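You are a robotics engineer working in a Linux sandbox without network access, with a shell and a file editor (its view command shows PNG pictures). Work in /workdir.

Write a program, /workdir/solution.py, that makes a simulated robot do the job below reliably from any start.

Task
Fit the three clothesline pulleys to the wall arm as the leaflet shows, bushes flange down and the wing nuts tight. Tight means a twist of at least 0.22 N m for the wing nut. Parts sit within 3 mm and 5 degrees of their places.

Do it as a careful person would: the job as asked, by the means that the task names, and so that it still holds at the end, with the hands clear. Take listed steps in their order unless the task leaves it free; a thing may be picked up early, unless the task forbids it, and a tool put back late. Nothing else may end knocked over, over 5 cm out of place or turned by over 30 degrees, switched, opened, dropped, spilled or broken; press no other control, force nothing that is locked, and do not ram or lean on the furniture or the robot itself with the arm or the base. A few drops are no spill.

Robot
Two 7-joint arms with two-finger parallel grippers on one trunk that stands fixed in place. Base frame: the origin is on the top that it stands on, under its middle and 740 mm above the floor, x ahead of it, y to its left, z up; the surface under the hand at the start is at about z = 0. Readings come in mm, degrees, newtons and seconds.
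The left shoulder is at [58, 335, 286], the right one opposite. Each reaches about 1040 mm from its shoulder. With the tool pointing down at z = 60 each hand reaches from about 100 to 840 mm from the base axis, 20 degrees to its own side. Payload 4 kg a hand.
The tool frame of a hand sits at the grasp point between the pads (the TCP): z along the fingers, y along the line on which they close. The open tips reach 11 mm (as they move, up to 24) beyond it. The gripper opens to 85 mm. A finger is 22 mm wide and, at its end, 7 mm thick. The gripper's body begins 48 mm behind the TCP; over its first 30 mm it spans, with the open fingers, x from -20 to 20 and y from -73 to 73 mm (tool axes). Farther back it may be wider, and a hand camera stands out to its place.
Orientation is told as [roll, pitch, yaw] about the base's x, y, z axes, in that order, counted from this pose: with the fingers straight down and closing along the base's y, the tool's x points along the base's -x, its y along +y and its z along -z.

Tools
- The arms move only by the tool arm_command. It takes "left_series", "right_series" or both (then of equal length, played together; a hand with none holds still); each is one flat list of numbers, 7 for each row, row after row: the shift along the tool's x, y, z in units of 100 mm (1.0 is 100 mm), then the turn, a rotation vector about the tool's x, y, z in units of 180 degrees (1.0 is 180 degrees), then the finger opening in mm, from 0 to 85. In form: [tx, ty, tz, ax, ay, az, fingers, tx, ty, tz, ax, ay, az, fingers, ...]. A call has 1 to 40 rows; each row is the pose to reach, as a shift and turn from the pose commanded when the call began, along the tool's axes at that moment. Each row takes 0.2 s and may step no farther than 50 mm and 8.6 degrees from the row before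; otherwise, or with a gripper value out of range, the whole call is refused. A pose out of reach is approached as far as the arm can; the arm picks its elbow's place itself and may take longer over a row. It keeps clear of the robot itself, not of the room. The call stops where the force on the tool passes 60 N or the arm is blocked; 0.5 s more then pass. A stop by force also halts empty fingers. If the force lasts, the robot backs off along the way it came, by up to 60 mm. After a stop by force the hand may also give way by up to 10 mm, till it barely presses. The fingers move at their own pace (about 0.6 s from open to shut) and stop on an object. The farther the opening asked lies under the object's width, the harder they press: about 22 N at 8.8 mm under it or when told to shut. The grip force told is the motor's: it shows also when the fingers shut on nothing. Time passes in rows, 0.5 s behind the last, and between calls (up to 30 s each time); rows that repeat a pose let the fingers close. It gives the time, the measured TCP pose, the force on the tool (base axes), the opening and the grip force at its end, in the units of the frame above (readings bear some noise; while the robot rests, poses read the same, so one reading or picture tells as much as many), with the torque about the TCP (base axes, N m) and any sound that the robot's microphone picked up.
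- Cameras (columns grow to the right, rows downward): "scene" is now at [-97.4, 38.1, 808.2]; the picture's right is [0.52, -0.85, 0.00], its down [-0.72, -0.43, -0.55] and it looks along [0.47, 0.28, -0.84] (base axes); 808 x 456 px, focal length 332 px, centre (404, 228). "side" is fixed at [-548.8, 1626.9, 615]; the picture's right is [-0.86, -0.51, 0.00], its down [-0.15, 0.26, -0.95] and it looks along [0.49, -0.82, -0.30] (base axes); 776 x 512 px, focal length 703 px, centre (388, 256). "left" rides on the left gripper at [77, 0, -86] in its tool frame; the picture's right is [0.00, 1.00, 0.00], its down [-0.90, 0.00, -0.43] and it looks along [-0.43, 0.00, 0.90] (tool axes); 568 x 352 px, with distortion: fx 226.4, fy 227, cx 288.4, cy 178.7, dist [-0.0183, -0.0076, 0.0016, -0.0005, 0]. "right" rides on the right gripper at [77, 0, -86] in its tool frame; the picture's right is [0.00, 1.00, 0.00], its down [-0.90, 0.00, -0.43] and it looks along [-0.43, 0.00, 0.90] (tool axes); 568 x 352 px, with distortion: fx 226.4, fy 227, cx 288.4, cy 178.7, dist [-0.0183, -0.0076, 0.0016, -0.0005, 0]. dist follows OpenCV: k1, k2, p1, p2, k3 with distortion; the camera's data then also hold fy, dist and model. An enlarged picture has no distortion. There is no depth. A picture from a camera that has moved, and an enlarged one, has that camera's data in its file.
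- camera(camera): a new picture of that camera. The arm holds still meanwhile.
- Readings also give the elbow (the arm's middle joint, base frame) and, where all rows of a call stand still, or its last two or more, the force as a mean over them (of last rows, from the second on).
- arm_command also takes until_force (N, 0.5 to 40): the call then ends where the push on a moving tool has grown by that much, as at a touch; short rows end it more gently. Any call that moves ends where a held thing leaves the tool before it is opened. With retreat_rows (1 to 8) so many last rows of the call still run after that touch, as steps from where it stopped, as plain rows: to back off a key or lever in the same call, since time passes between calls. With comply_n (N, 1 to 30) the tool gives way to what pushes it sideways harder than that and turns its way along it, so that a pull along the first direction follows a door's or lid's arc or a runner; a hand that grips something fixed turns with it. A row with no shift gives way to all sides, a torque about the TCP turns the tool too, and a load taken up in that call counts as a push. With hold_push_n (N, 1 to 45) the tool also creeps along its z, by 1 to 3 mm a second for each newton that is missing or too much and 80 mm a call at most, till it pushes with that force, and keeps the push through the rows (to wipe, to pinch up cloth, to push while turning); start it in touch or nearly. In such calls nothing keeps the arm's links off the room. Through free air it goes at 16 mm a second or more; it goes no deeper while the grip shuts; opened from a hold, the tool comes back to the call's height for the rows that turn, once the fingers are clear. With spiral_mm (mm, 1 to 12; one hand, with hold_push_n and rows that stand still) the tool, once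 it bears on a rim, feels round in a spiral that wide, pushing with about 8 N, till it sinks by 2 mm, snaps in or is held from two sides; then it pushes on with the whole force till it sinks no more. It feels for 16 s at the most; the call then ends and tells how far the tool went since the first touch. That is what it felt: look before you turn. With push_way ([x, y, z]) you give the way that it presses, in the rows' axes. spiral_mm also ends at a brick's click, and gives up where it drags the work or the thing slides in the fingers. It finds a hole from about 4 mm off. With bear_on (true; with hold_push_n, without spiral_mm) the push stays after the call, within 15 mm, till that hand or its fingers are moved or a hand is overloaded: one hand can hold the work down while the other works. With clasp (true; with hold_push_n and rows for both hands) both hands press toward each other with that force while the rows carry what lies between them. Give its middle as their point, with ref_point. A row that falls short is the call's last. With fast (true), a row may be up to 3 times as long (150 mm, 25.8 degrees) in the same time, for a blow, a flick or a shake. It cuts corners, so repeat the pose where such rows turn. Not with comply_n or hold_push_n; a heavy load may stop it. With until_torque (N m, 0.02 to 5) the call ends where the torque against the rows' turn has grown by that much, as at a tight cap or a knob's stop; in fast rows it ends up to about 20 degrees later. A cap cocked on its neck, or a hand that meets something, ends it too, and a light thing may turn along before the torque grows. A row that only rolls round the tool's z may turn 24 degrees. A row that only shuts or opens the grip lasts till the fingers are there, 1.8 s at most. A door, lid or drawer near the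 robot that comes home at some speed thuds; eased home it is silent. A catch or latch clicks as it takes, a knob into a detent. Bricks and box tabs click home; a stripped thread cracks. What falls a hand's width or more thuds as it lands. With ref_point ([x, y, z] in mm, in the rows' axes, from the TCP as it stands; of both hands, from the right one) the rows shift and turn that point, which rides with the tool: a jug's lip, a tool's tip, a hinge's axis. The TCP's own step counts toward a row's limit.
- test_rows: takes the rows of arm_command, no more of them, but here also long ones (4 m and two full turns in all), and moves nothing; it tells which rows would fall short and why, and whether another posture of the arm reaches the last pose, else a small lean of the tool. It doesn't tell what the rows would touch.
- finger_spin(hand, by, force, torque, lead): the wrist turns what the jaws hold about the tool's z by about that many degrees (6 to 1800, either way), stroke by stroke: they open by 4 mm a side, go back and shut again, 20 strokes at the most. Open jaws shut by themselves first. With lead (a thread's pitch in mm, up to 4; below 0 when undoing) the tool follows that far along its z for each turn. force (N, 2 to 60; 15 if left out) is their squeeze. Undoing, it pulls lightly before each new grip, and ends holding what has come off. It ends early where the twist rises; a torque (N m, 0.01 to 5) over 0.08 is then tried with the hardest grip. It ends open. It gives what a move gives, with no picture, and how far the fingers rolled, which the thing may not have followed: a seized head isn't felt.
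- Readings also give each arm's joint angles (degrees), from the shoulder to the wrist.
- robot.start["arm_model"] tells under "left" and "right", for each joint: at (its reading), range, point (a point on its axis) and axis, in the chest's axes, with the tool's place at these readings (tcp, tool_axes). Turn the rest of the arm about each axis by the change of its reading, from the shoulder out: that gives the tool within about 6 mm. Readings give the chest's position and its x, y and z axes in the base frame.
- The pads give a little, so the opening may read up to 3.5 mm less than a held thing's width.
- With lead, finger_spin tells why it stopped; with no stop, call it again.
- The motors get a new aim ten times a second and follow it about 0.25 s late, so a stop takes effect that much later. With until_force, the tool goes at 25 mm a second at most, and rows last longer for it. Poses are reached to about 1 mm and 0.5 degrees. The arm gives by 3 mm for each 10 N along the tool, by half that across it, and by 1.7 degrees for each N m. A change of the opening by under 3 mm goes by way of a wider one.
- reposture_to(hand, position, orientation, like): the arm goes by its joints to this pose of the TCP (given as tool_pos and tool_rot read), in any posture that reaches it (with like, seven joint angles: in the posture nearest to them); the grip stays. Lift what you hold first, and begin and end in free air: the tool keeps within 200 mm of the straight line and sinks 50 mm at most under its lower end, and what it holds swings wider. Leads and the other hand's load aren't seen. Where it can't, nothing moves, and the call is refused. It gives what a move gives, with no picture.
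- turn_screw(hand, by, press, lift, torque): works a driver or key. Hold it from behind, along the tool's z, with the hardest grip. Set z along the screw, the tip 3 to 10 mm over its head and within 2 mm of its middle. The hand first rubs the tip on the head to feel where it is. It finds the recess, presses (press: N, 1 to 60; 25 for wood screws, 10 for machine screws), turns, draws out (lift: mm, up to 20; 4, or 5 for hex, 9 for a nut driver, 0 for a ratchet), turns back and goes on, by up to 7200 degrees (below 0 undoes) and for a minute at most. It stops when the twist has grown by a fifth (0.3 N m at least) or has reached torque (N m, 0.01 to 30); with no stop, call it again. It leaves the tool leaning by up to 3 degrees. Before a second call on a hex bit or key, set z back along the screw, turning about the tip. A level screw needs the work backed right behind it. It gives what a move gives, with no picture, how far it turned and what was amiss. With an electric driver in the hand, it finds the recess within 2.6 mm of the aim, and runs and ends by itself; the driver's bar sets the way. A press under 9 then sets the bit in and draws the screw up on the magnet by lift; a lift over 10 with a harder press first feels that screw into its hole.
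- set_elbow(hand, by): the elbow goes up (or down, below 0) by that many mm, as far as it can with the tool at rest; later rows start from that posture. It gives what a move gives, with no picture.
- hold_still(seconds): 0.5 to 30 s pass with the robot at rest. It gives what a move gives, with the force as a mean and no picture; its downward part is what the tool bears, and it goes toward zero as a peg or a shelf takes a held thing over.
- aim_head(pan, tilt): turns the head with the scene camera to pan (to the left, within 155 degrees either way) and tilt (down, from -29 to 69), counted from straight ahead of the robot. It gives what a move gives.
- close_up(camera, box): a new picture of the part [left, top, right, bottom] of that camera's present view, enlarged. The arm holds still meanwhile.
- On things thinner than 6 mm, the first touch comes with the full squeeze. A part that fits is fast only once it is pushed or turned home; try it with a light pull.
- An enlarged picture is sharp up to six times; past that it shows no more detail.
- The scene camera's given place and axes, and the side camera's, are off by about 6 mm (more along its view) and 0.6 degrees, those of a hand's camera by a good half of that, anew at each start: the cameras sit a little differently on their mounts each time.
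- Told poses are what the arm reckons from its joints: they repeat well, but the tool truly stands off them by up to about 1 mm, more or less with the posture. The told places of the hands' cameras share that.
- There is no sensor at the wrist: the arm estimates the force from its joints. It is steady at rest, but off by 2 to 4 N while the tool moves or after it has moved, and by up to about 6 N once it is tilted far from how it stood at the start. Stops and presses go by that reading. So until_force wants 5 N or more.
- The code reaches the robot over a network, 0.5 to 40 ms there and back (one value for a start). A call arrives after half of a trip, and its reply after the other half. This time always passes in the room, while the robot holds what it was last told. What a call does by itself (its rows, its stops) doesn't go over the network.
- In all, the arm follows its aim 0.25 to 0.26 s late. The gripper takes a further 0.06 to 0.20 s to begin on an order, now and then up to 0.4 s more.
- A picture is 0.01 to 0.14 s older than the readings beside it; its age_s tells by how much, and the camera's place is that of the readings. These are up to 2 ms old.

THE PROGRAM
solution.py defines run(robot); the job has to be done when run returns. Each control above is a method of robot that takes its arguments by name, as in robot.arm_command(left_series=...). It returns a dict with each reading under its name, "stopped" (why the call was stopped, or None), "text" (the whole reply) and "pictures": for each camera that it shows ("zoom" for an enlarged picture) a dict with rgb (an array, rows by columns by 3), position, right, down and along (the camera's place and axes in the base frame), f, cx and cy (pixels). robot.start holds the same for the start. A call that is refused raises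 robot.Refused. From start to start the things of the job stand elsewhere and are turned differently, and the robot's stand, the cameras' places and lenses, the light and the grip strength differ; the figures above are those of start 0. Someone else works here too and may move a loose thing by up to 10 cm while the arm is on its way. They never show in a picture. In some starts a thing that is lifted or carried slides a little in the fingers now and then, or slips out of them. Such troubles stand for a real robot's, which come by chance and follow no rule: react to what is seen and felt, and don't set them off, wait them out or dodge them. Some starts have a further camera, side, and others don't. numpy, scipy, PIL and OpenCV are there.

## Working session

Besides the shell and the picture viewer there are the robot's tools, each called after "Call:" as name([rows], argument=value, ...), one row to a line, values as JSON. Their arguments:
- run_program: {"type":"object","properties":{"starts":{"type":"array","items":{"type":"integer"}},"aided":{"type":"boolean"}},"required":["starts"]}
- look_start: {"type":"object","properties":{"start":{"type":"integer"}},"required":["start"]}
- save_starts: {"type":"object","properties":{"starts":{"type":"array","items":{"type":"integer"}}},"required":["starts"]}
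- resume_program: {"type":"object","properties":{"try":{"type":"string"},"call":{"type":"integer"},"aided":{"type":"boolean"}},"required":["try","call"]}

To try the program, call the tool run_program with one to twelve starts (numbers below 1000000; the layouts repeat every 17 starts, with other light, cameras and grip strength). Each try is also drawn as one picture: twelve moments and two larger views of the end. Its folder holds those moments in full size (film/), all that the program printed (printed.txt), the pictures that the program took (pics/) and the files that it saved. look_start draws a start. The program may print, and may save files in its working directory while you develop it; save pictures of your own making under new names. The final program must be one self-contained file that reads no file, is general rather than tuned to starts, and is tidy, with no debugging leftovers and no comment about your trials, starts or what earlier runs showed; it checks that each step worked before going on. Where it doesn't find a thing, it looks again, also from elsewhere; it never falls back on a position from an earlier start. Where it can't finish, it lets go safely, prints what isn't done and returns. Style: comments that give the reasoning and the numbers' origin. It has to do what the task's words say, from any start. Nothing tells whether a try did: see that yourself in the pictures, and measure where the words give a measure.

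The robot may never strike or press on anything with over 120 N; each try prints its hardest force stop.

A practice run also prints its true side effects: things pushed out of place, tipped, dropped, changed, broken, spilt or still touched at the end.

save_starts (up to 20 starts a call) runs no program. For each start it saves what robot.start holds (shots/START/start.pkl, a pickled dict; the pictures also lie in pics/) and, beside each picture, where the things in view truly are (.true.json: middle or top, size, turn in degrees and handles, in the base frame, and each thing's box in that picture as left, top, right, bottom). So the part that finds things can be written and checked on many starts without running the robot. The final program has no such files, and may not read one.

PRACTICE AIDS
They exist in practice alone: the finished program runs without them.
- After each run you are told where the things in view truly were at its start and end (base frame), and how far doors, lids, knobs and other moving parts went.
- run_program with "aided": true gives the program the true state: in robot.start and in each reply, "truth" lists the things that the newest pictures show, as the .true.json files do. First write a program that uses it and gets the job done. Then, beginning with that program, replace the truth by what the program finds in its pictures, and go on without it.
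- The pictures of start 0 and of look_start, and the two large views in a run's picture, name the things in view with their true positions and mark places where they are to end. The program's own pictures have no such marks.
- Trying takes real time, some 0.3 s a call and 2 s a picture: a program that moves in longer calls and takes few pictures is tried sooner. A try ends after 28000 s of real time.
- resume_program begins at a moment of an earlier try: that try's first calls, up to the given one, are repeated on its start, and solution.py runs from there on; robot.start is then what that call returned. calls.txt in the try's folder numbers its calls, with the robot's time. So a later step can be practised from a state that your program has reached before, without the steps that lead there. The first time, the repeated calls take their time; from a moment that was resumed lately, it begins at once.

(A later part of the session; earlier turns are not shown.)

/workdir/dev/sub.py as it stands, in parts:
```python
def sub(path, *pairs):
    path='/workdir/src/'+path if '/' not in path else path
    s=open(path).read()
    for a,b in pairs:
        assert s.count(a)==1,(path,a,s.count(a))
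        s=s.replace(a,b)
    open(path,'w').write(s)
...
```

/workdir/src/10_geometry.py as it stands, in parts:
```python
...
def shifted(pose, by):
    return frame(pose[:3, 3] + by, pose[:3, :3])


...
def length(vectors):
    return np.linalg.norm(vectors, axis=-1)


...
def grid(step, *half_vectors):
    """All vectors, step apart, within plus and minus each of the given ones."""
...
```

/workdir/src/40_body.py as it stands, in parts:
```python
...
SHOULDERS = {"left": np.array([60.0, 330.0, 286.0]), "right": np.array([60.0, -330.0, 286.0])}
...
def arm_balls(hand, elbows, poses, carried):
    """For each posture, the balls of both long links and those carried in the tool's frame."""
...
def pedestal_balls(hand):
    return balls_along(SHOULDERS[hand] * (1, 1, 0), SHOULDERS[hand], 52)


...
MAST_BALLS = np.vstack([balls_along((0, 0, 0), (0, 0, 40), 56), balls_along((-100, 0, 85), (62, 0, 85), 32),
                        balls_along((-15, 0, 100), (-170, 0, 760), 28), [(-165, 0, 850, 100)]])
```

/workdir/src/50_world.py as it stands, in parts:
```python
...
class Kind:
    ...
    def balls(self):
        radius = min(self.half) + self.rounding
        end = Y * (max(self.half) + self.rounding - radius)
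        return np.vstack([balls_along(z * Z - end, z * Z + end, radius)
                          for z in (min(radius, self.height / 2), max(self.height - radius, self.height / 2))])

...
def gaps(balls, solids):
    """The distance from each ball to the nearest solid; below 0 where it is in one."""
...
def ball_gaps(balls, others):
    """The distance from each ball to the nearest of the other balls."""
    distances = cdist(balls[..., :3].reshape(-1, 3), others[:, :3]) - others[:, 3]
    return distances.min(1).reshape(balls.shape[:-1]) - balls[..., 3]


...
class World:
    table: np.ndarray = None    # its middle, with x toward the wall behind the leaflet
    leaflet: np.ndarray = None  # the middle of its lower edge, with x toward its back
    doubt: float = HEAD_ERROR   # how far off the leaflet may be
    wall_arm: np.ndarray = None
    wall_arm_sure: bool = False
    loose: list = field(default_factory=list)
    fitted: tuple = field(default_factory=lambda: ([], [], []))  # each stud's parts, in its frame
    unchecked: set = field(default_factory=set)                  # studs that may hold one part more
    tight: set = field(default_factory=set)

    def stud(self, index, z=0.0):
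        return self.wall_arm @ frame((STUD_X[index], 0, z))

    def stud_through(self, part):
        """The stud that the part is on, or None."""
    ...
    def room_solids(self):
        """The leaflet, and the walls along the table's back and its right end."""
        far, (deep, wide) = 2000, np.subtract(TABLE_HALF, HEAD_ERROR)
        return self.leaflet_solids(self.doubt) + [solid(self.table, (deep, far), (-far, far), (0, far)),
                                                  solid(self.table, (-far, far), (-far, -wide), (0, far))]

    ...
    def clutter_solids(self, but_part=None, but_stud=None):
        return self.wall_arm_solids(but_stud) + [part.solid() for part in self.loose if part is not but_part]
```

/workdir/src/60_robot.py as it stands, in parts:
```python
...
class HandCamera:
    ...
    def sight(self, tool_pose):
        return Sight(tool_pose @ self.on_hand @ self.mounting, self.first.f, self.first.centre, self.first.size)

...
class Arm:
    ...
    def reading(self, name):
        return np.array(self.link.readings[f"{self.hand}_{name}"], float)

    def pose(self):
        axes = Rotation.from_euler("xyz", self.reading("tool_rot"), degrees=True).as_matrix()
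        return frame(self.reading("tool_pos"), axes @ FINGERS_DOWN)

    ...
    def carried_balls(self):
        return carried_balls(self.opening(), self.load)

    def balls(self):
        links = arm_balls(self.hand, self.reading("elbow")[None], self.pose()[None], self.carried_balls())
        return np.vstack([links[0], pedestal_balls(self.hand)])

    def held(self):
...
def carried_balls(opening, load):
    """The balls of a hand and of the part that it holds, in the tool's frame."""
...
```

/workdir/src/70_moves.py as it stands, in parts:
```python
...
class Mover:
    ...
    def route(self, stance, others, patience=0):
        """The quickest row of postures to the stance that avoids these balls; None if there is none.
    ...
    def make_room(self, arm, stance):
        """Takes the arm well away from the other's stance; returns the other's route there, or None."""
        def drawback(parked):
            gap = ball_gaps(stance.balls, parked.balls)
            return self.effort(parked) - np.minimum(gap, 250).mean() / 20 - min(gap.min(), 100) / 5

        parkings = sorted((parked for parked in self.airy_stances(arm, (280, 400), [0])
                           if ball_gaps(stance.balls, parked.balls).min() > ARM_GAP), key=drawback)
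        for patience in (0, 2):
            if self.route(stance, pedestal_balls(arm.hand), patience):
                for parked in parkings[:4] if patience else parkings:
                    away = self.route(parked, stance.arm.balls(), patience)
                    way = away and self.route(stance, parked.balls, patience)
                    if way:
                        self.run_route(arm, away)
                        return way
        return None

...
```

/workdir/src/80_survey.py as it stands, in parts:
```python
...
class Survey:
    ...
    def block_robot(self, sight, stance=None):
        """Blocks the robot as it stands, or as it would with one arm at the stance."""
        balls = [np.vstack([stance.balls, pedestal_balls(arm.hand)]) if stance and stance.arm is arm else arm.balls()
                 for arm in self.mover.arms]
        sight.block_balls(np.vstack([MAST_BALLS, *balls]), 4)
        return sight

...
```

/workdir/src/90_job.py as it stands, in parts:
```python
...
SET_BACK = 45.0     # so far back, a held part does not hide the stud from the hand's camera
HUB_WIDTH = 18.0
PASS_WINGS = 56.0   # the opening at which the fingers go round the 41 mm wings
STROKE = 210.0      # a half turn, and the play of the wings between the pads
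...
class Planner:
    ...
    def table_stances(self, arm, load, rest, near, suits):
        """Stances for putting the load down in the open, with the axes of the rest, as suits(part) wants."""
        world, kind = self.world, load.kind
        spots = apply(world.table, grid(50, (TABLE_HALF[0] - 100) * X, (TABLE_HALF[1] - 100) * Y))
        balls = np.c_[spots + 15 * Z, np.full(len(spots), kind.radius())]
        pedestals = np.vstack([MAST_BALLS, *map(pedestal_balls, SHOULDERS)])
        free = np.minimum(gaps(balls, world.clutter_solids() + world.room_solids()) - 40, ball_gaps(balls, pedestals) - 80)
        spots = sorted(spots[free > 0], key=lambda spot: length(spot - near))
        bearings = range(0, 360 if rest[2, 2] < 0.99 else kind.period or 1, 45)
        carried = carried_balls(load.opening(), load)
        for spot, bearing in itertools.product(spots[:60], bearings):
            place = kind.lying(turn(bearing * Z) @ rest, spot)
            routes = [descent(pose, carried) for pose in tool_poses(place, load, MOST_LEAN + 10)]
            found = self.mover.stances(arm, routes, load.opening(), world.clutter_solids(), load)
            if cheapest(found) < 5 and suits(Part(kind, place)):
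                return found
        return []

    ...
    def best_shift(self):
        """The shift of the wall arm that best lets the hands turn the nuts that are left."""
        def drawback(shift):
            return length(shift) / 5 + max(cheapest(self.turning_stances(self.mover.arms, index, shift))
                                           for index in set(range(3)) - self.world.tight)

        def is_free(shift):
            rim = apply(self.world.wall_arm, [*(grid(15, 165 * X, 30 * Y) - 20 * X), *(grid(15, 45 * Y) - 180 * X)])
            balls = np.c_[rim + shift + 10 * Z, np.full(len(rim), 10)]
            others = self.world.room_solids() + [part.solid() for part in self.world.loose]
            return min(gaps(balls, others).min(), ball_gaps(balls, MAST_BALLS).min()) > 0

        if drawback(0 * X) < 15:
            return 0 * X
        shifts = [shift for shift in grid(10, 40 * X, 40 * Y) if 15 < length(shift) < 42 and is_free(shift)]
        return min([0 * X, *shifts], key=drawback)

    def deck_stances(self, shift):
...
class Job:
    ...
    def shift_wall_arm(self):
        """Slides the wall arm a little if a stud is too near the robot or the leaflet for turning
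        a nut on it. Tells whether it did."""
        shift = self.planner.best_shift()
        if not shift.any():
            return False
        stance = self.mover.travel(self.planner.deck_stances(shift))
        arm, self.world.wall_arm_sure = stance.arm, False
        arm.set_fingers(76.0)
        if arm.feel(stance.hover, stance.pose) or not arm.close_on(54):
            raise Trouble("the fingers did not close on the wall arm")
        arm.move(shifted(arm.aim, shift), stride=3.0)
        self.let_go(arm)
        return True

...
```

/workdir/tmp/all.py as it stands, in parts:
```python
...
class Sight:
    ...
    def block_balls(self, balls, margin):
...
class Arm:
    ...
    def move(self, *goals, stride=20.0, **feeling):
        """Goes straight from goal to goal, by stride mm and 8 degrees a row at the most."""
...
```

```bash
cd /workdir && cat src/30_vision.py; cat dev/harness.py dev/fake.py dev/t18.py dev/mk.sh dev/sub.py
```

```text
# ---------------------------------------------------------------------------
# Fitting a model to a picture: a coarse search on a grid, then least squares.
# ---------------------------------------------------------------------------


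def shrunk(image, by):
    return cv2.resize(image, None, fx=1 / by, fy=1 / by, interpolation=cv2.INTER_AREA)


class Sight:
    """What a camera takes in from a pose (x right, y down, z along the view)."""

    def __init__(self, pose, f, centre, size):
        self.pose, self.f, self.centre, self.size = pose, f, centre, size
        self.eye = pose[:3, 3]
        self.blocked = np.zeros(size[::-1], np.uint8)
        self.scale = f / self.eye[2]  # pixels per mm, about, on the table

    def depth(self, points):
        return (points - self.eye) @ self.pose[:3, 2]

    def pixels_per_mm(self, points):
        return self.f / np.maximum(self.depth(points), 1.0)

    def project(self, points):
        return (points - self.eye) @ self.pose[:3, :2] * self.pixels_per_mm(points)[..., None] + self.centre

    def on_level(self, pixels, z):
        """Where the sight lines of these pixels come down to the height z."""
        local = (np.asarray(pixels, float) - self.centre) / self.f
        rays = local @ self.pose[:3, :2].T + self.pose[:3, 2]
        return self.eye + rays * (z - self.eye[2]) / np.minimum(rays[..., 2:], -1e-3)

    def shows(self, pixels, margin=0.0):
        return np.all((pixels >= margin) & (pixels <= self.size - 1 - margin), -1)

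    def sees(self, points, margin=0.0):
        """Whether the points, and margin mm round them, are in the picture and not blocked."""
        free = cv2.distanceTransform(np.pad(1 - self.blocked, 1), cv2.DIST_L2, 3)
        column, row = np.clip(self.project(points).round() + 1, 0, self.size + 1).astype(int).T
        return free[row, column].T > margin * self.pixels_per_mm(points)

    def block(self, points):
        """Marks what the hull of these points covers as not to be looked at."""
        ahead = points[self.depth(points) > 10]
        if len(ahead) > 2:
            cv2.fillConvexPoly(self.blocked, cv2.convexHull(self.project(ahead).round().astype(np.int32)), 1)

    def block_balls(self, balls, margin):
        # The balls' outlines are widened by a sixth, to fill the notches between them.
        balls = balls[length(balls[:, :3] - self.eye) > 1.5 * balls[:, 3]]
        rays = unit(balls[:, None, :3] - self.eye)
        across = unit(np.cross(rays, self.pose[:3, 1]))
        angles = np.linspace(0, 2 * np.pi, 12, endpoint=False)[:, None]
        rings = across * np.cos(angles) + np.cross(rays, across) * np.sin(angles)
        for outline in balls[:, None, :3] + rings * (balls[:, None, 3:] * 7 / 6 + margin):
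            self.block(outline)


class View(Sight):
    """An undistorted picture. mounting is the camera's true pose, seen from its told one."""

    def __init__(self, picture, mounting=np.eye(4)):
        self.rgb = picture["rgb"]
        axes = np.c_[picture["right"], picture["down"], picture["along"]]
        self.told = frame(picture["position"], Rotation.from_matrix(axes).as_matrix())
        centre = np.array([picture["cx"], picture["cy"]]) - 0.5  # as an array index
        super().__init__(self.told @ mounting, picture["f"], centre, np.array(self.rgb.shape[1::-1]))
        # The root evens out the strength of edges between light and shade.
        self.tone = 16 * np.sqrt(self.rgb.astype(np.float32) + 8)
        self.smooth = cv2.GaussianBlur(self.tone, (0, 0), 1.0)
        self.heeded = np.ones(self.blocked.shape, np.float32)  # edges elsewhere give no support
        self.fields = {}

    def levels(self):
        """The logarithms of red, green and blue: shade and colour cast only add to these."""
        return np.log(cv2.GaussianBlur(self.rgb.astype(np.float32), (0, 0), 0.8) + 8)

    def sample(self, image, points):
        """The image's values at rows of points; NaN where these are not seen."""
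        image = np.where(self.blocked, np.nan, image).astype(np.float32)
        return cv2.remap(image, self.project(points).astype(np.float32), None, cv2.INTER_LINEAR, borderValue=np.nan)

    def normals(self, points, tangents):
        """The pixels of edge points and the normals of their edges in the picture."""
        pixels = self.project(points)
        along = unit(self.project(points + 0.1 * tangents) - pixels)
        return pixels, np.stack([-along[..., 1], along[..., 0]], -1)

    def edge_field(self, coarseness):
        """The way edges run at each pixel, as cosine and sine of twice their normal's angle.

        Any clear edge counts about 1, so that glare and shadow weigh no more than a faint
        outline. The picture is shrunk by about the coarseness, which is returned as well.
        """
        shrink = 2 ** (max(0, round(2 * np.log2(coarseness))) / 2)
        if shrink not in self.fields:
            small = cv2.GaussianBlur(shrunk(self.tone, shrink), (0, 0), 0.7)
            gx, gy = (cv2.Sobel(small, cv2.CV_32F, *order, scale=1 / 8) for order in ((1, 0), (0, 1)))
            xx, yy, xy = (gx * gx).sum(2), (gy * gy).sum(2), (gx * gy).sum(2)
            # 4 tone steps a pixel is a few times the cameras' grain.
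            weight = shrunk(self.heeded, shrink) / (xx + yy + 4.0 ** 2)
            self.fields[shrink] = np.pad(np.dstack([(xx - yy) * weight, 2 * xy * weight]), ((1, 1), (1, 1), (0, 0)))
        return self.fields[shrink], shrink

    def support(self, points, tangents, shifts, coarseness):
        """How well the picture bears out these edges (0 to 1), for each shift of them."""
        edges, shrink = self.edge_field(coarseness)
        _, normal = self.normals(points, tangents)
        wanted = np.c_[normal[:, 0] ** 2 - normal[:, 1] ** 2, 2 * normal[:, 0] * normal[:, 1]]
        pixels = (self.project(points + shifts[:, None]) + 0.5) / shrink + 0.5
        found = cv2.remap(edges, pixels.astype(np.float32), None, cv2.INTER_LINEAR)
        return (found * wanted).sum(2).mean(1)

    def nearest_edges(self, pixels, normals, reach):
        """The offset along each normal to the likeliest edge, and how clear that is (0 to 1)."""
        offsets = span(reach + 1, 0.5)
        line = pixels[:, None] + normals[:, None] * offsets[:, None]
        beside = np.c_[-normals[:, 1], normals[:, 0]][:, None]
        tone = sum(cv2.remap(self.smooth, (line + k * beside).astype(np.float32), None, cv2.INTER_LINEAR)
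                   for k in (-1.5, 0, 1.5)) / 3
        slope = length(tone[:, 2:] - tone[:, :-2])
        before, here, after = slope[:, :-2], slope[:, 1:-1], slope[:, 2:]
        offsets = offsets[2:-2]
        clearness = here ** 2 / (here ** 2 + 5.0 ** 2) * ((here >= before) & (here >= after))
        best = np.arange(len(pixels)), (clearness * np.exp(-0.7 * (offsets / reach) ** 2)).argmax(1)
        bend = np.minimum(before[best] - 2 * here[best] + after[best], -1e-6)
        peak = offsets[best[1]] + 0.25 * np.clip((before[best] - after[best]) / bend, -1, 1)
        return peak, clearness[best] * self.shows(pixels, reach + 2)


def edges_in_view(view, shape, pose, screens=()):
    """The shape's edges (in its own frame) that none of the (shape, pose) screens hides."""
    points, tangents = shape.edges(apply(inverse(pose), view.eye))
    seen = view.sees(apply(pose, points))
    for screen, place in screens:
        back = inverse(place)
        seen &= ~screen.hides(apply(back @ pose, points), apply(back, view.eye))
    return points[seen], tangents[seen]


def search(view, shape, poses, shifts, step, screens=()):
    """Tries each pose at all shifts, which lie step apart; returns its best (support, pose), best first."""
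    found = [(0.0, poses[len(poses) // 2])]
    for pose in poses:
        points, tangents = edges_in_view(view, shape, pose, screens)
        if len(points) < 10:
            continue
        keep = slice(None, None, 1 + len(points) // 250)
        support = view.support(apply(pose, points[keep]), tangents[keep] @ pose[:3, :3].T, shifts,
                               0.6 * step * view.pixels_per_mm(pose[:3, 3]))
        found.append((support.max(), shifted(pose, shifts[support.argmax()])))
    return sorted(found, key=lambda entry: -entry[0])


def best_fit(fits):
    return max(fits, key=lambda entry: entry[0])


def refine(view, shape, pose, leeway, screens=(), axes=np.eye(3), reach=0.8):
    """Draws the shape's edges onto the picture's; returns (support, pose).

    leeway holds the expected errors of the given pose: three shifts and three turns in axes.
    reach is how far off (mm) an edge is first looked for.
    """
    def moved(change):
        return frame(pose[:3, 3] + axes @ change[:3], turn(axes @ change[3:]) @ pose[:3, :3])

    change = np.zeros(6)
    scale = view.pixels_per_mm(pose[:3, 3])
    for share in (1.0, 0.7, 0.5, 0.3, 0.2):
        pixel_reach = max(2.0, reach * scale * share)
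        now = moved(change)
        points, tangents = edges_in_view(view, shape, now, screens)
        if len(points) < 10:
            return 0.0, pose
        pixels, normals = view.normals(apply(now, points), tangents @ now[:3, :3].T)
        offsets, clearness = view.nearest_edges(pixels, normals, pixel_reach)
        targets = pixels + normals * offsets[:, None]

        def misses(trial):
            return ((view.project(apply(moved(trial), points)) - targets) * normals).sum(1)

        for _ in range(4):
            miss = misses(change)
            slopes = np.stack([(misses(change + 0.01 * k) - miss) / 0.01 for k in np.eye(6)], 1)
            # Neighbours err together, so all points count as 20 measurements of 0.3 pixels.
            weight = clearness / (1 + (3 * miss / pixel_reach) ** 2) * 20 / len(points) / 0.3 ** 2
            firmness = 1 / np.square(leeway)
            change = change - np.linalg.solve(slopes.T * weight @ slopes + np.diag(firmness),
                                              slopes.T @ (weight * miss) + firmness * change)
    now = moved(change)
    support = view.support(apply(now, points), tangents @ now[:3, :3].T, np.zeros((1, 3)), 0.2 * scale)
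    return support[0], now


def locate(view, shape, pose, shifts, leeway, turns=(), screens=(), axes=np.eye(3)):
    """Finds the shape within plus and minus the shift and turn vectors; returns (support, pose)."""
    step = max(length(shifts[0]) / 8, 1 / view.pixels_per_mm(pose[:3, 3]))
    for _ in range(2):
        turn_step = np.degrees(1.5 * step / shape.radius)
        poses = [turned_about(pose, apply(pose, shape.middle), vector) for vector in grid(turn_step, *turns)]
        _, pose = search(view, shape, poses, grid(step, *shifts), step, screens)[0]
        shifts = [unit(half) * step for half in shifts]
        turns = [unit(half) * turn_step / 2.5 for half in turns]
        step /= 3
    return refine(view, shape, pose, leeway, screens, axes, reach=max(0.8, 6 * step))


def find_outline(view, image, outline, contrast, yaws, places, band):
    """Finds a flat outline within which the image is higher by about the contrast than outside.

    It is tried at all yaws and places, by points that lie band mm to either side of it.
    Returns (score from -1 to 1, pose).
    """
    sides = list(zip(outline, np.roll(outline, -1, 0)))
    spacing = sum(length(b - a) for a, b in sides) / 64
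    points, tangents = (np.vstack(column) for column in zip(*[line_points(a, b, spacing) for a, b in sides]))
    outward = np.cross(tangents, unit(np.cross(outline[1] - outline[0], outline[2] - outline[1])))

    def best_of(yaws, places, band):
        found = []
        for yaw in yaws:
            inner, outer = (view.sample(image, (points + side * band * outward) @ turn(yaw * Z).T + places[:, None])
                            for side in (-1, 1))
            scores = np.nansum(np.clip((inner - outer) / contrast, -1, 1), 1) / len(points)
            found.append((scores.max(), yaw, places[scores.argmax()]))
        return best_fit(found)

    score, yaw, place = best_of(yaws, places, band)
    for share in (1 / 2, 1 / 4):
        step, yaw_step = band * share / 2, (yaws[1] - yaws[0]) * share / 2
        score, yaw, place = best_of(yaw + span(6 * yaw_step, yaw_step), place + grid(step, 6 * step * X, 6 * step * Y),
                                    max(band * share, 2 / view.pixels_per_mm(place)))
    return score, upright(*place, yaw)




# ======== development harness ========
import json, time, traceback, pickle, sys
np.set_printoptions(suppress=True, precision=2, linewidth=200)
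_LOG = []
_T0 = time.time()
def six(T): return np.r_[T[:3,3],Rotation.from_matrix(T[:3,:3]).as_euler('xyz',degrees=True)].round(2)
def log(*a):
    with open('log.txt','a') as f: print(*a,file=f)
class Proxy:
    def __init__(s,robot): s._r=robot; s.start=robot.start; s.Refused=robot.Refused; s.n=0; s.truth=robot.start.get('truth'); s.time=0
    def __getattr__(s,name):
        def call(**k):
            t=time.time()
            try: r=getattr(s._r,name)(**k)
            except s.Refused as e:
                log('   REFUSED',name,{a:b for a,b in k.items() if 'series' not in a},e); raise
            s.n+=1; s.time=r.get('time_s',s.time)
            h=k.get('hand') or ('left' if 'left_series' in k else 'right' if 'right_series' in k else None)
            if r.get('truth') is not None: s.truth=r['truth']
            rec={a:b for a,b in r.items() if a not in('pictures','text')}
            with open('calls.jsonl','a') as f: print(json.dumps(dict(n=s.n,name=name,args=k,r=rec),default=lambda o:np.asarray(o).tolist()),file=f)
            if h:
                extra={a:b for a,b in r.items() if a not in('text','truth','pictures','stopped','time_s') and not a.startswith(('left_','right_','chest','head'))}
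                log('   %d t%.0f'%(s.n,s.time),name[:6],h[0],len(k.get(h+'_series',[]))//7,{a:b for a,b in k.items() if a.startswith(('until','hold','spiral'))} or '',r[h+'_tool_pos'],r[h+'_tool_rot'],'F',r[h+'_ft_force'],'T',r[h+'_torque'][2],'op',r[h+'_opening'],'q',np.round(r[h+'_joint angles']).astype(int),r['stopped'] or '',extra or '')
            elif name!='hold_still': log('   %d t%.0f'%(s.n,s.time),name,k)
            return r
        return call
NAMES={'bush':'flanged bush','sheave':'pulley sheave','guard':'line guard','wing nut':'wing nut'}
SHAPE_NAME={id(BUSH):'flanged bush',id(SHEAVE):'pulley sheave',id(GUARD):'line guard',id(NUT):'wing nut',id(STUD):'stud',id(WALL_ARM):'wall arm'}
def true_near(name,p):
    c=[t for t in (PROXY.truth or []) if t['name']==name]
    if not c: return ''
    t=min(c,key=lambda t:length(np.array(t['centre'][:2])-p[:2])); return 'true %s z%s yaw %s tilt %s'%(t['centre'][:2],t['foot_top_z'][0],t['yaw'],t['tilt'])
_locate=locate
def locate(view,shape,pose,shifts,leeway,turns=(),screens=(),axes=np.eye(3)):
    t=time.process_time(); s,p=_locate(view,shape,pose,shifts,leeway,turns,screens,axes); name=SHAPE_NAME[id(shape)]
    c=apply(p,[-22.5,0,0]) if name=='wall arm' else p[:3,3]
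    if leeway is not LEANING: log('  locate',name,'%.2f'%s,np.r_[c,six(p)[3:]].round(1),'moved',(p-pose)[:3,3].round(1),true_near('wall arm' if name=='stud' else name,c),'%.1fs'%(time.process_time()-t))
    if leeway is LEANING: return s,p
    with open('locate.pkl','ab') as f:
        pickle.dump(dict(n=PROXY.n,name=name,pose=pose,shifts=shifts,leeway=leeway,turns=turns,axes=axes,result=(s,p),mounting=inverse(view.told)@view.pose,blocked=cv2.imencode('.png',view.blocked)[1],
            screens=[(SHAPE_NAME.get(id(a)) or 2*abs(a.solids[0].outline[:,0]).min()-.4,b) for a,b in screens]),f)
    return s,p
def short(v):
    if isinstance(v,Arm): return v.hand
    if isinstance(v,Load): return 'load(w%d lean %.0f)'%(v.width,180-tilt(v.pose))
    if isinstance(v,Part): return '%s%s tilt %.0f'%(v.kind.name,six(v.pose)[[0,1,2,5]].round(),tilt(v.pose))
    if isinstance(v,Kind): return v.name
    if isinstance(v,Stance): return 'stance(%s %s q%s cost %.1f)'%(v.arm.hand,six(v.pose).round(),v.joints.round(),v.cost)
    if isinstance(v,np.ndarray): return str(six(v)) if v.shape==(4,4) else 'arr%s'%(v.shape,)
    if isinstance(v,list) and v and isinstance(v[0],Stance): return '%d stances'%len(v)
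    if isinstance(v,(tuple,list)): return '('+', '.join(map(short,v[:5]))+')'
    if isinstance(v,float): return '%.2f'%v
    return '' if callable(v) or isinstance(v,Sight) else str(v)
def trace(owner,names):
    for name in names.split():
        f=getattr(owner,name) if owner else globals()[name]
        def g(*a,f=f,name=name,**k):
            if owner: log(name.upper(),*[short(v) for v in a[1:]])
            t=time.process_time(); r=f(*a,**k)
            if r is not None or not owner: log(' ',name,'->',short(r),'%.1fs'%(time.process_time()-t))
            return r
        if owner: setattr(owner,name,g)
        else: globals()[name]=g
trace(Job,'pick put_down mount tighten rescue check_stud twist'); trace(Mover,'travel make_room'); trace(Planner,'pairing best_shift')
trace(Survey,'find_room measure_leaflet measure_wall_arm scan search calibrate refit_load inspect_stud lose')
trace(None,'find_table find_leaflet find_deck identify find_leaning')
_print=print
def print(*a,**k):
    if 'file' not in k: log('PRINT',*a); a=('[%d t%.0f]'%(PROXY.n,PROXY.time),)+tuple(str(v)[:200] for v in a)
    _print(*a,**k)
def state(job):
    w=job.world; pk=lambda p:p and (KINDS.index(p.kind),p.pose,getattr(p,'width',0))
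    return dict(world={k:v for k,v in vars(w).items() if k not in('loose','fitted')},loose=[pk(p) for p in w.loose],fitted=[[pk(p) for p in f] for f in w.fitted],promise=job.survey.promise.copy(),astray=[KINDS.index(k) for k in job.survey.astray],
        arms=[(a.camera.mounting,a.camera.calibrated,a.fingers,pk(a.load),a.camera.on_hand,a.camera.first.f,a.camera.first.centre,a.camera.first.size) for a in job.arms])
_next=Job.next_step
def next_step(job):
    log('STEP at call',PROXY.n,'real %.0f cpu %.0f'%(time.time()-_T0,time.process_time()),[len(f) for f in job.world.fitted],[a.camera.mounting[:3,3].round(1) for a in job.arms],'loose',len(job.world.loose))
    with open('states.pkl','ab') as f: pickle.dump((PROXY.n,state(job)),f)
    if STOP(job): return None
    return _next(job)
Job.next_step=next_step
STOP=lambda job:False
_run=run
def run(robot):
    global PROXY
    PROXY=Proxy(robot)
    try: _run(PROXY)
    except Exception: log(traceback.format_exc()); print(traceback.format_exc()[-600:][:200]); _print(traceback.format_exc()[-500:])
    print('end real %.0f cpu %.0f'%(time.time()-_T0,time.process_time()))
_contrasts=contrasts
def contrasts(view,table):
    if view.f<300:
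        with open('scans.pkl','ab') as f: pickle.dump(dict(n=PROXY.n,mounting=inverse(view.told)@view.pose,blocked=cv2.imencode('.png',view.blocked)[1],table=table,truth=PROXY.truth),f)
    return _contrasts(view,table)
_likeliest=likeliest
def likeliest(view,contrast,kind,area,half):
    r=_likeliest(view,contrast,kind,area,half)
    if r[0]>.2: log('  clue',kind.name,'%.2f'%r[0],r[1][:2].round())
    return r
__name__='x'
exec(open('/workdir/dev/lay.py').read())
class Fake:
    class Refused(Exception): pass
    def __init__(s,k):
        s.start=pickle.load(open(f'/workdir/shots/{k}/start.pkl','rb')); s.r={a:b for a,b in s.start.items() if a!='pictures'}; s.t=0; s.n=0; s.width=0; s.sw={}
    def T(s,h): return frame(s.r[h+'_tool_pos'],Rotation.from_euler('xyz',s.r[h+'_tool_rot'],degrees=True).as_matrix()@FINGERS_DOWN)
    def set(s,h,T,q):
        s.r[h+'_tool_pos']=T[:3,3]; s.r[h+'_tool_rot']=Rotation.from_matrix(T[:3,:3]@FINGERS_DOWN).as_euler('xyz',degrees=True); s.r[h+'_joint angles']=q; s.r[h+'_elbow']=arm_at(h,q[None])[0][0]
    def hold_still(s,seconds): s.t+=seconds; return s.r
    def reposture_to(s,hand,position,orientation,like):
        q=np.array(like); s.t+=.7+abs(q-s.r[hand+'_joint angles']).max()/20; s.n+=1; s.set(hand,arm_at(hand,q[None])[1][0],q); return s.r
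    def arm_command(s,**k):
        h='left' if 'left_series' in k else 'right'; rows=np.array(k[h+'_series']).reshape(-1,7); assert len(rows)<=40; l=rows[-1]; s.t+=.5+.2*len(rows)
        T=s.T(h)@frame(l[:3]*100,turn(l[3:6]*180)); Q=np.vstack([joints_for(h,T[None],w) for w in(0,-30,30)])
        q0=np.array(s.r[h+'_joint angles']); s.set(h,T,Q[abs(Q-q0)[:,:6].max(1).argmin()]); s.r[h+'_opening']=max(l[6],s.width-1); return s.r
def dry(k,tumble=None):
    rb=Fake(k); job=Job(rb); w=job.world; T=things(k); out=[]
    w.loose=[part_of(t) for t in T if t['name'] in NAMES]
    for p in w.loose:
        if not p.kind.period: p.pose=upright(*p.pose[:2,3])
    w.wall_arm=arm_of([t for t in T if t['name']=='wall arm'][0]); w.leaflet=leaf_of([t for t in T if t['name']=='leaflet'][0]); w.doubt=HAND_ERROR; w.wall_arm_sure=True
    sv=job.survey; v=sv.block_robot(View(rb.start['pictures']['scene'])); w.table=find_table([v])[1]
    for a in job.arms: a.camera.calibrated=True; a.move(shifted(a.aim,Z*(372-a.aim[2,3])))
    if tumble: tumble(w)
    for name in 'scan search refit_wall_arm refit_load refit_loose follow_nut'.split(): setattr(sv,name,lambda *a:None)
    sv.find_on_stud=lambda arm,i,part,*a:part.pose
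    def mw(): w.wall_arm_sure=True
    sv.measure_wall_arm=mw
    def wrap(o,name,before=None,after=None):
        f=getattr(o,name)
        def g(*a):
            if before: before(*a)
            r=f(*a)
            if after: after(r,*a)
            return r
        setattr(o,name,g)
    wrap(job,'pick',lambda way,part:(setattr(rb,'width',way.load.width),out.append('%s%s%s%s'%(part.kind.name[0],way.arm.hand[0].upper(),round(180-tilt(way.load.pose)) or '','' if part.stands() else '@%d'%tilt(part.pose)))))
    wrap(job,'put_down',None,lambda *a:out.append('>'))
    wrap(job.mover,'make_room',lambda *a:out.append('.'))
    last=[0]
    def bs(r):
        if r.any(): rb.width=54; last[0]=r; out.append('SHIFT%s'%r[:2])
    wrap(job.planner,'best_shift',None,bs)
    def sw(r):
        if r: w.wall_arm=shifted(w.wall_arm,last[0])
    wrap(job,'shift_wall_arm',None,sw)
    def tighten(i):
        if job.shift_wall_arm(): return
        rb.width=0; st=job.mover.travel(job.planner.turning_stances(job.arms,i)); w.tight.add(i); out.append('T%s(%.0f)'%(st.arm.hand[0].upper(),st.cost))
    job.tighten=tighten
    t=time.time(); job.work()
    for a in job.arms: job.withdraw(a)
    print(k,'robot %.0f s, cpu %.0f'%(rb.t,time.time()-t),'OK' if len(w.tight)==3 else 'FAIL',' '.join(out).replace(' >','>').replace(' .','.'),flush=True); return job
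if sys.argv[0].endswith('fake.py'):
    for k in (map(int,sys.argv[1:]) if sys.argv[1:] else range(17)): dry(k)
import sys; k=int(sys.argv[1])
exec(open('/workdir/dev/fake.py').read())
class Done(Exception): pass
mr=Mover.make_room
def make_room(s,arm,st):
    r=mr(s,arm,st)
    if r is None:
        a=st.arm; print('fail',a.hand,six(st.pose).round(),six(st.hover).round(),st.joints.round(),'cost',st.cost,'from',a.joints().round(),a.pose()[:3,3].round(),'other',arm.pose()[:3,3].round(),arm.joints().round())
        P=[p for p in s.airy_stances(arm,(280,400),[0]) if ball_gaps(st.balls,p.balls).min()>ARM_GAP]
        print(' parkings',len(P),'free route',[bool(s.route(st,pedestal_balls(arm.hand),p)) for p in(0,2)],'spare at goal',s.spare_room(a,st.joints[None],pedestal_balls(arm.hand)).ravel(),'at start',s.spare_room(a,a.joints()[None],pedestal_balls(arm.hand)).ravel())
        print(' away',[bool(s.route(p,a.balls())) for p in P])
        N.append(1)
        if len(N)>2: raise Done
    return r
N=[]; Mover.make_room=make_room
try: dry(k)
except Done: pass
#!/bin/bash
cd /workdir; cat src/*.py dev/harness.py > solution.py; [ -n "$1" ] && echo "$1" >> solution.py; python3 -m py_compile solution.py && python3 -m pyflakes solution.py 2>/dev/null | head
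def sub(path, *pairs):
    path='/workdir/src/'+path if '/' not in path else path
    s=open(path).read()
    for a,b in pairs:
        assert s.count(a)==1,(path,a,s.count(a))
        s=s.replace(a,b)
    open(path,'w').write(s)
def between(path,a,b,new):
    path='/workdir/src/'+path if '/' not in path else path
    s=open(path).read(); assert s.count(a)==1,(a,s.count(a)); i=s.index(a); j=s.index(b,i) if b else len(s)
    open(path,'w').write(s[:i]+new+s[j:])
```

```bash
cd /workdir/dev && python3 - <<'E'
from sub import *
sub('60_robot.py',('''        links = arm_balls(self.hand, self.reading("elbow")[None], self.pose()[None], self.carried_balls())
        return np.vstack([links[0], pedestal_balls(self.hand)])
''','''        return arm_balls(self.hand, self.reading("elbow")[None], self.pose()[None], self.carried_balls())[0]
'''))
sub('40_body.py',('''[(-165, 0, 850, 100)]])
''','''[(-165, 0, 850, 100)]])
TRUNK_BALLS = np.vstack([MAST_BALLS, *map(pedestal_balls, SHOULDERS)])
NO_BALLS = np.zeros((0, 4))
'''))
sub('50_world.py',('distances.min(1).reshape','distances.min(1, initial=np.inf).reshape'))
sub('70_moves.py',('self.route(stance, pedestal_balls(arm.hand), patience)','self.route(stance, NO_BALLS, patience)'))
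sub('80_survey.py',('''        balls = [np.vstack([stance.balls, pedestal_balls(arm.hand)]) if stance and stance.arm is arm else arm.balls()
                 for arm in self.mover.arms]
        sight.block_balls(np.vstack([MAST_BALLS, *balls]), 4)
''','''        balls = [stance.balls if stance and stance.arm is arm else arm.balls() for arm in self.mover.arms]
        sight.block_balls(np.vstack([TRUNK_BALLS, *balls]), 4)
'''))
sub('90_job.py',('''        pedestals = np.vstack([MAST_BALLS, *map(pedestal_balls, SHOULDERS)])
        free = np.minimum(gaps(balls, world.clutter_solids() + world.room_solids()) - 40, ball_gaps(balls, pedestals) - 80)
''','''        free = np.minimum(gaps(balls, world.clutter_solids() + world.room_solids()) - 40,
                          ball_gaps(balls, TRUNK_BALLS) - 80)
'''),('ball_gaps(balls, MAST_BALLS).min()) > 0','ball_gaps(balls, TRUNK_BALLS).min()) > 0'))
E
cd /workdir; cat dev/lay.py | head -20; (timeout 560 python3 dev/fake.py 9 13 4 5 0 1 2 3 > tmp/f1.txt 2>&1 &) ; timeout 560 python3 dev/fake.py 15 10 6 7 8 11 12 14 16 > tmp/f2.txt 2>&1; sleep 5; cat tmp/f1.txt tmp/f2.txt
```

```text
exec(open('/workdir/dev/dbg.py').read())
def things(k):
    out={}
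    for f in glob.glob(f'/workdir/shots/{k}/pics/000_*.true.json'):
        for t in json.load(open(f))['things']: out[(t['name'],tuple(t['centre']))]=t
    return list(out.values())
NAMES={'flanged bush':BUSHES,'pulley sheave':SHEAVES,'line guard':GUARDS,'wing nut':NUTS}
def part_of(t):
    k=NAMES[t['name']]; return Part(k,upright(t['centre'][0],t['centre'][1],t['foot_top_z'][0],t['yaw']+(90 if k is NUTS else 0)))
def arm_of(t): return upright(t['centre'][0],t['centre'][1],0,t['yaw'])@frame((22.5,0,0))
def leaf_of(t): return upright(t['centre'][0],t['centre'][1],0,t['yaw']+90)@frame((-96,0,0))
if __name__=='__main__':
    ims=[]
    for k in range(17):
        im=np.full((300,420,3),255,np.uint8); px=lambda p:(int(250-p[1]/4),int(250-p[0]/4))
        T=things(k); n=0
        for t in T:
            if t['name'] in NAMES:
                n+=1
                cv2.circle(im,px(t['centre']),{'f':3,'p':6,'l':7,'w':4}[t['name'][0]],{'f':(255,120,0),'p':(150,150,150),'l':(0,150,0),'w':(0,0,255)}[t['name'][0]],-1)
9 robot 407 s, cpu 14 OK bR. bR10. bL17. sL5 sL5 sL33> sL gL gL gL10 wL. TR(0) wR TR(0) wR TR(0)
13 robot 418 s, cpu 17 OK bR10. bL25. bR40.> bR sR5 sR10 sR17. gR5 gR gL17. wL TL(0) wL. TL(0) wR. TR(0)
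4 robot 403 s, cpu 12 OK bL. bL bL10 sL sL5 sL10 gL5 gR. gL25. SHIFT[30. 10.] wL5 TL(0) wL TL(0) wL17. TL(0)
5 robot 450 s, cpu 13 OK bL5 bL17 bL33> bR5.. sR.. sL. sR5.. gR5 gR. gL5. SHIFT[  0. -40.]. wR. TL(0) wR5.. TR(4) wR10 TR(0)
0 robot 354 s, cpu 9 OK bR. bL. bR25. sL. sL sL gL gL gL5 wL TL(0) wL. TL(0) wL TL(0)
1 robot 343 s, cpu 12 OK bL bL bL5 sL5 sL10 sR10. gR gR gR wR TR(0) wR TR(0) wL. TL(0)
2 robot 376 s, cpu 11 OK bR. bR bL25. sL5 sR5. sL17. gL gL gL5 wL.. TR(0) wR TR(0) wR TR(0)
3 robot 380 s, cpu 7 OK bR. bR bL. sL sL sR. gR gR gL. wL TL(0) wL TL(0) wR. TR(0)
15 robot 410 s, cpu 16 OK bR. bR bR17.. sL5. sL17 sR17.. gR gR. gR. wR.. TR(7) wR5.. TR(12) wL5... TR(0)
10 robot 401 s, cpu 12 OK bL bR10. bL25. sL5 sL10 sR.. gR. gR gR10. SHIFT[  0. -40.] wR TR(0) wR.. TR(12) wL. TL(0)
6 robot 365 s, cpu 10 OK bL bL10 bR10. sR sL. sL gL gL gL. wL TL(0) wL. TL(0) wL TL(0).
7 robot 371 s, cpu 9 OK bL bL bL10 sL sL5 sR10.. gR gR gR5 wR TR(0) wR TR(0) wL. TL(3).
8 robot 343 s, cpu 12 OK bR. bL. bL17 sL sL sL5 gL gL gL wL TL(0) wL TL(0) wL TL(0)
11 robot 379 s, cpu 12 OK bR. bL. bL17 sL sL5 sR5. gR gR gL. wL. TR(0) wR. TR(0) wR5 TR(0)
12 robot 369 s, cpu 9 OK bR. bR10 bL. sL sL5 sR5. gR gR gR wR TR(0) wR5 TR(0) wR TR(0)
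14 robot 430 s, cpu 23 OK bR.. bR5 bL5. sL5 sL sR10.. gR gR5. gL5. wL. TL(0) wR... TR(7) wL5. TL(4)
16 robot 393 s, cpu 10 OK bL bL bL17. sL sL sR17.. gR gR gR10. wR TR(0) wR TR(0) wR17.. TR(11)
```

```bash
cd /workdir/dev && python3 - <<'E'
from sub import *
sub('90_job.py',('''        shifts = [shift for shift in grid(10, 40 * X, 40 * Y) if 15 < length(shift) < 42 and is_free(shift)]
''','''        shifts = [shift for shift in grid(10, 40 * X, 40 * Y)
                  if length(shift) > 15 and length(self.world.slid + shift) < MOST_SLIDE and is_free(shift)]
'''),('''        arm.move(shifted(arm.aim, shift), stride=3.0)
''','''        self.world.slid = self.world.slid + shift
        arm.move(shifted(arm.aim, shift), stride=3.0)
'''),('''HUB_WIDTH = 18.0
''','''MOST_SLIDE = 42.0   # the wall arm has to end within 50 mm of where it stood
HUB_WIDTH = 18.0
'''))
sub('50_world.py',('''    wall_arm_sure: bool = False
''','''    wall_arm_sure: bool = False
    slid: np.ndarray = field(default_factory=lambda: 0 * X)  # how far the robot has moved the wall arm
'''))
E
cd /workdir; dev/mk.sh; ls runs | tail -3; cat dev/lg.sh
```

```text
015_start4
015_start5
015_start9
#!/bin/bash
# lg.sh run from to : log between call numbers
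awk -v a=$2 -v b=$3 '/^   [0-9]+ t/{n=$1} n>=a && n<=b' /workdir/runs/$1/log.txt | sed 's/ q \[[^]]*\]//; s/arm_co //; s/{"[a-z]* joints allow[^}]*}//; s/stopped in row/STOP/; s/([a-z]* hand): the//; s/.until_force.: 9.0/f/; s/.until_torque.: 0.25/t/; s/  */ /g; s/, /,/g' | grep -v "close_up\|kinds_by" | cut -c1-${4:-170}
```

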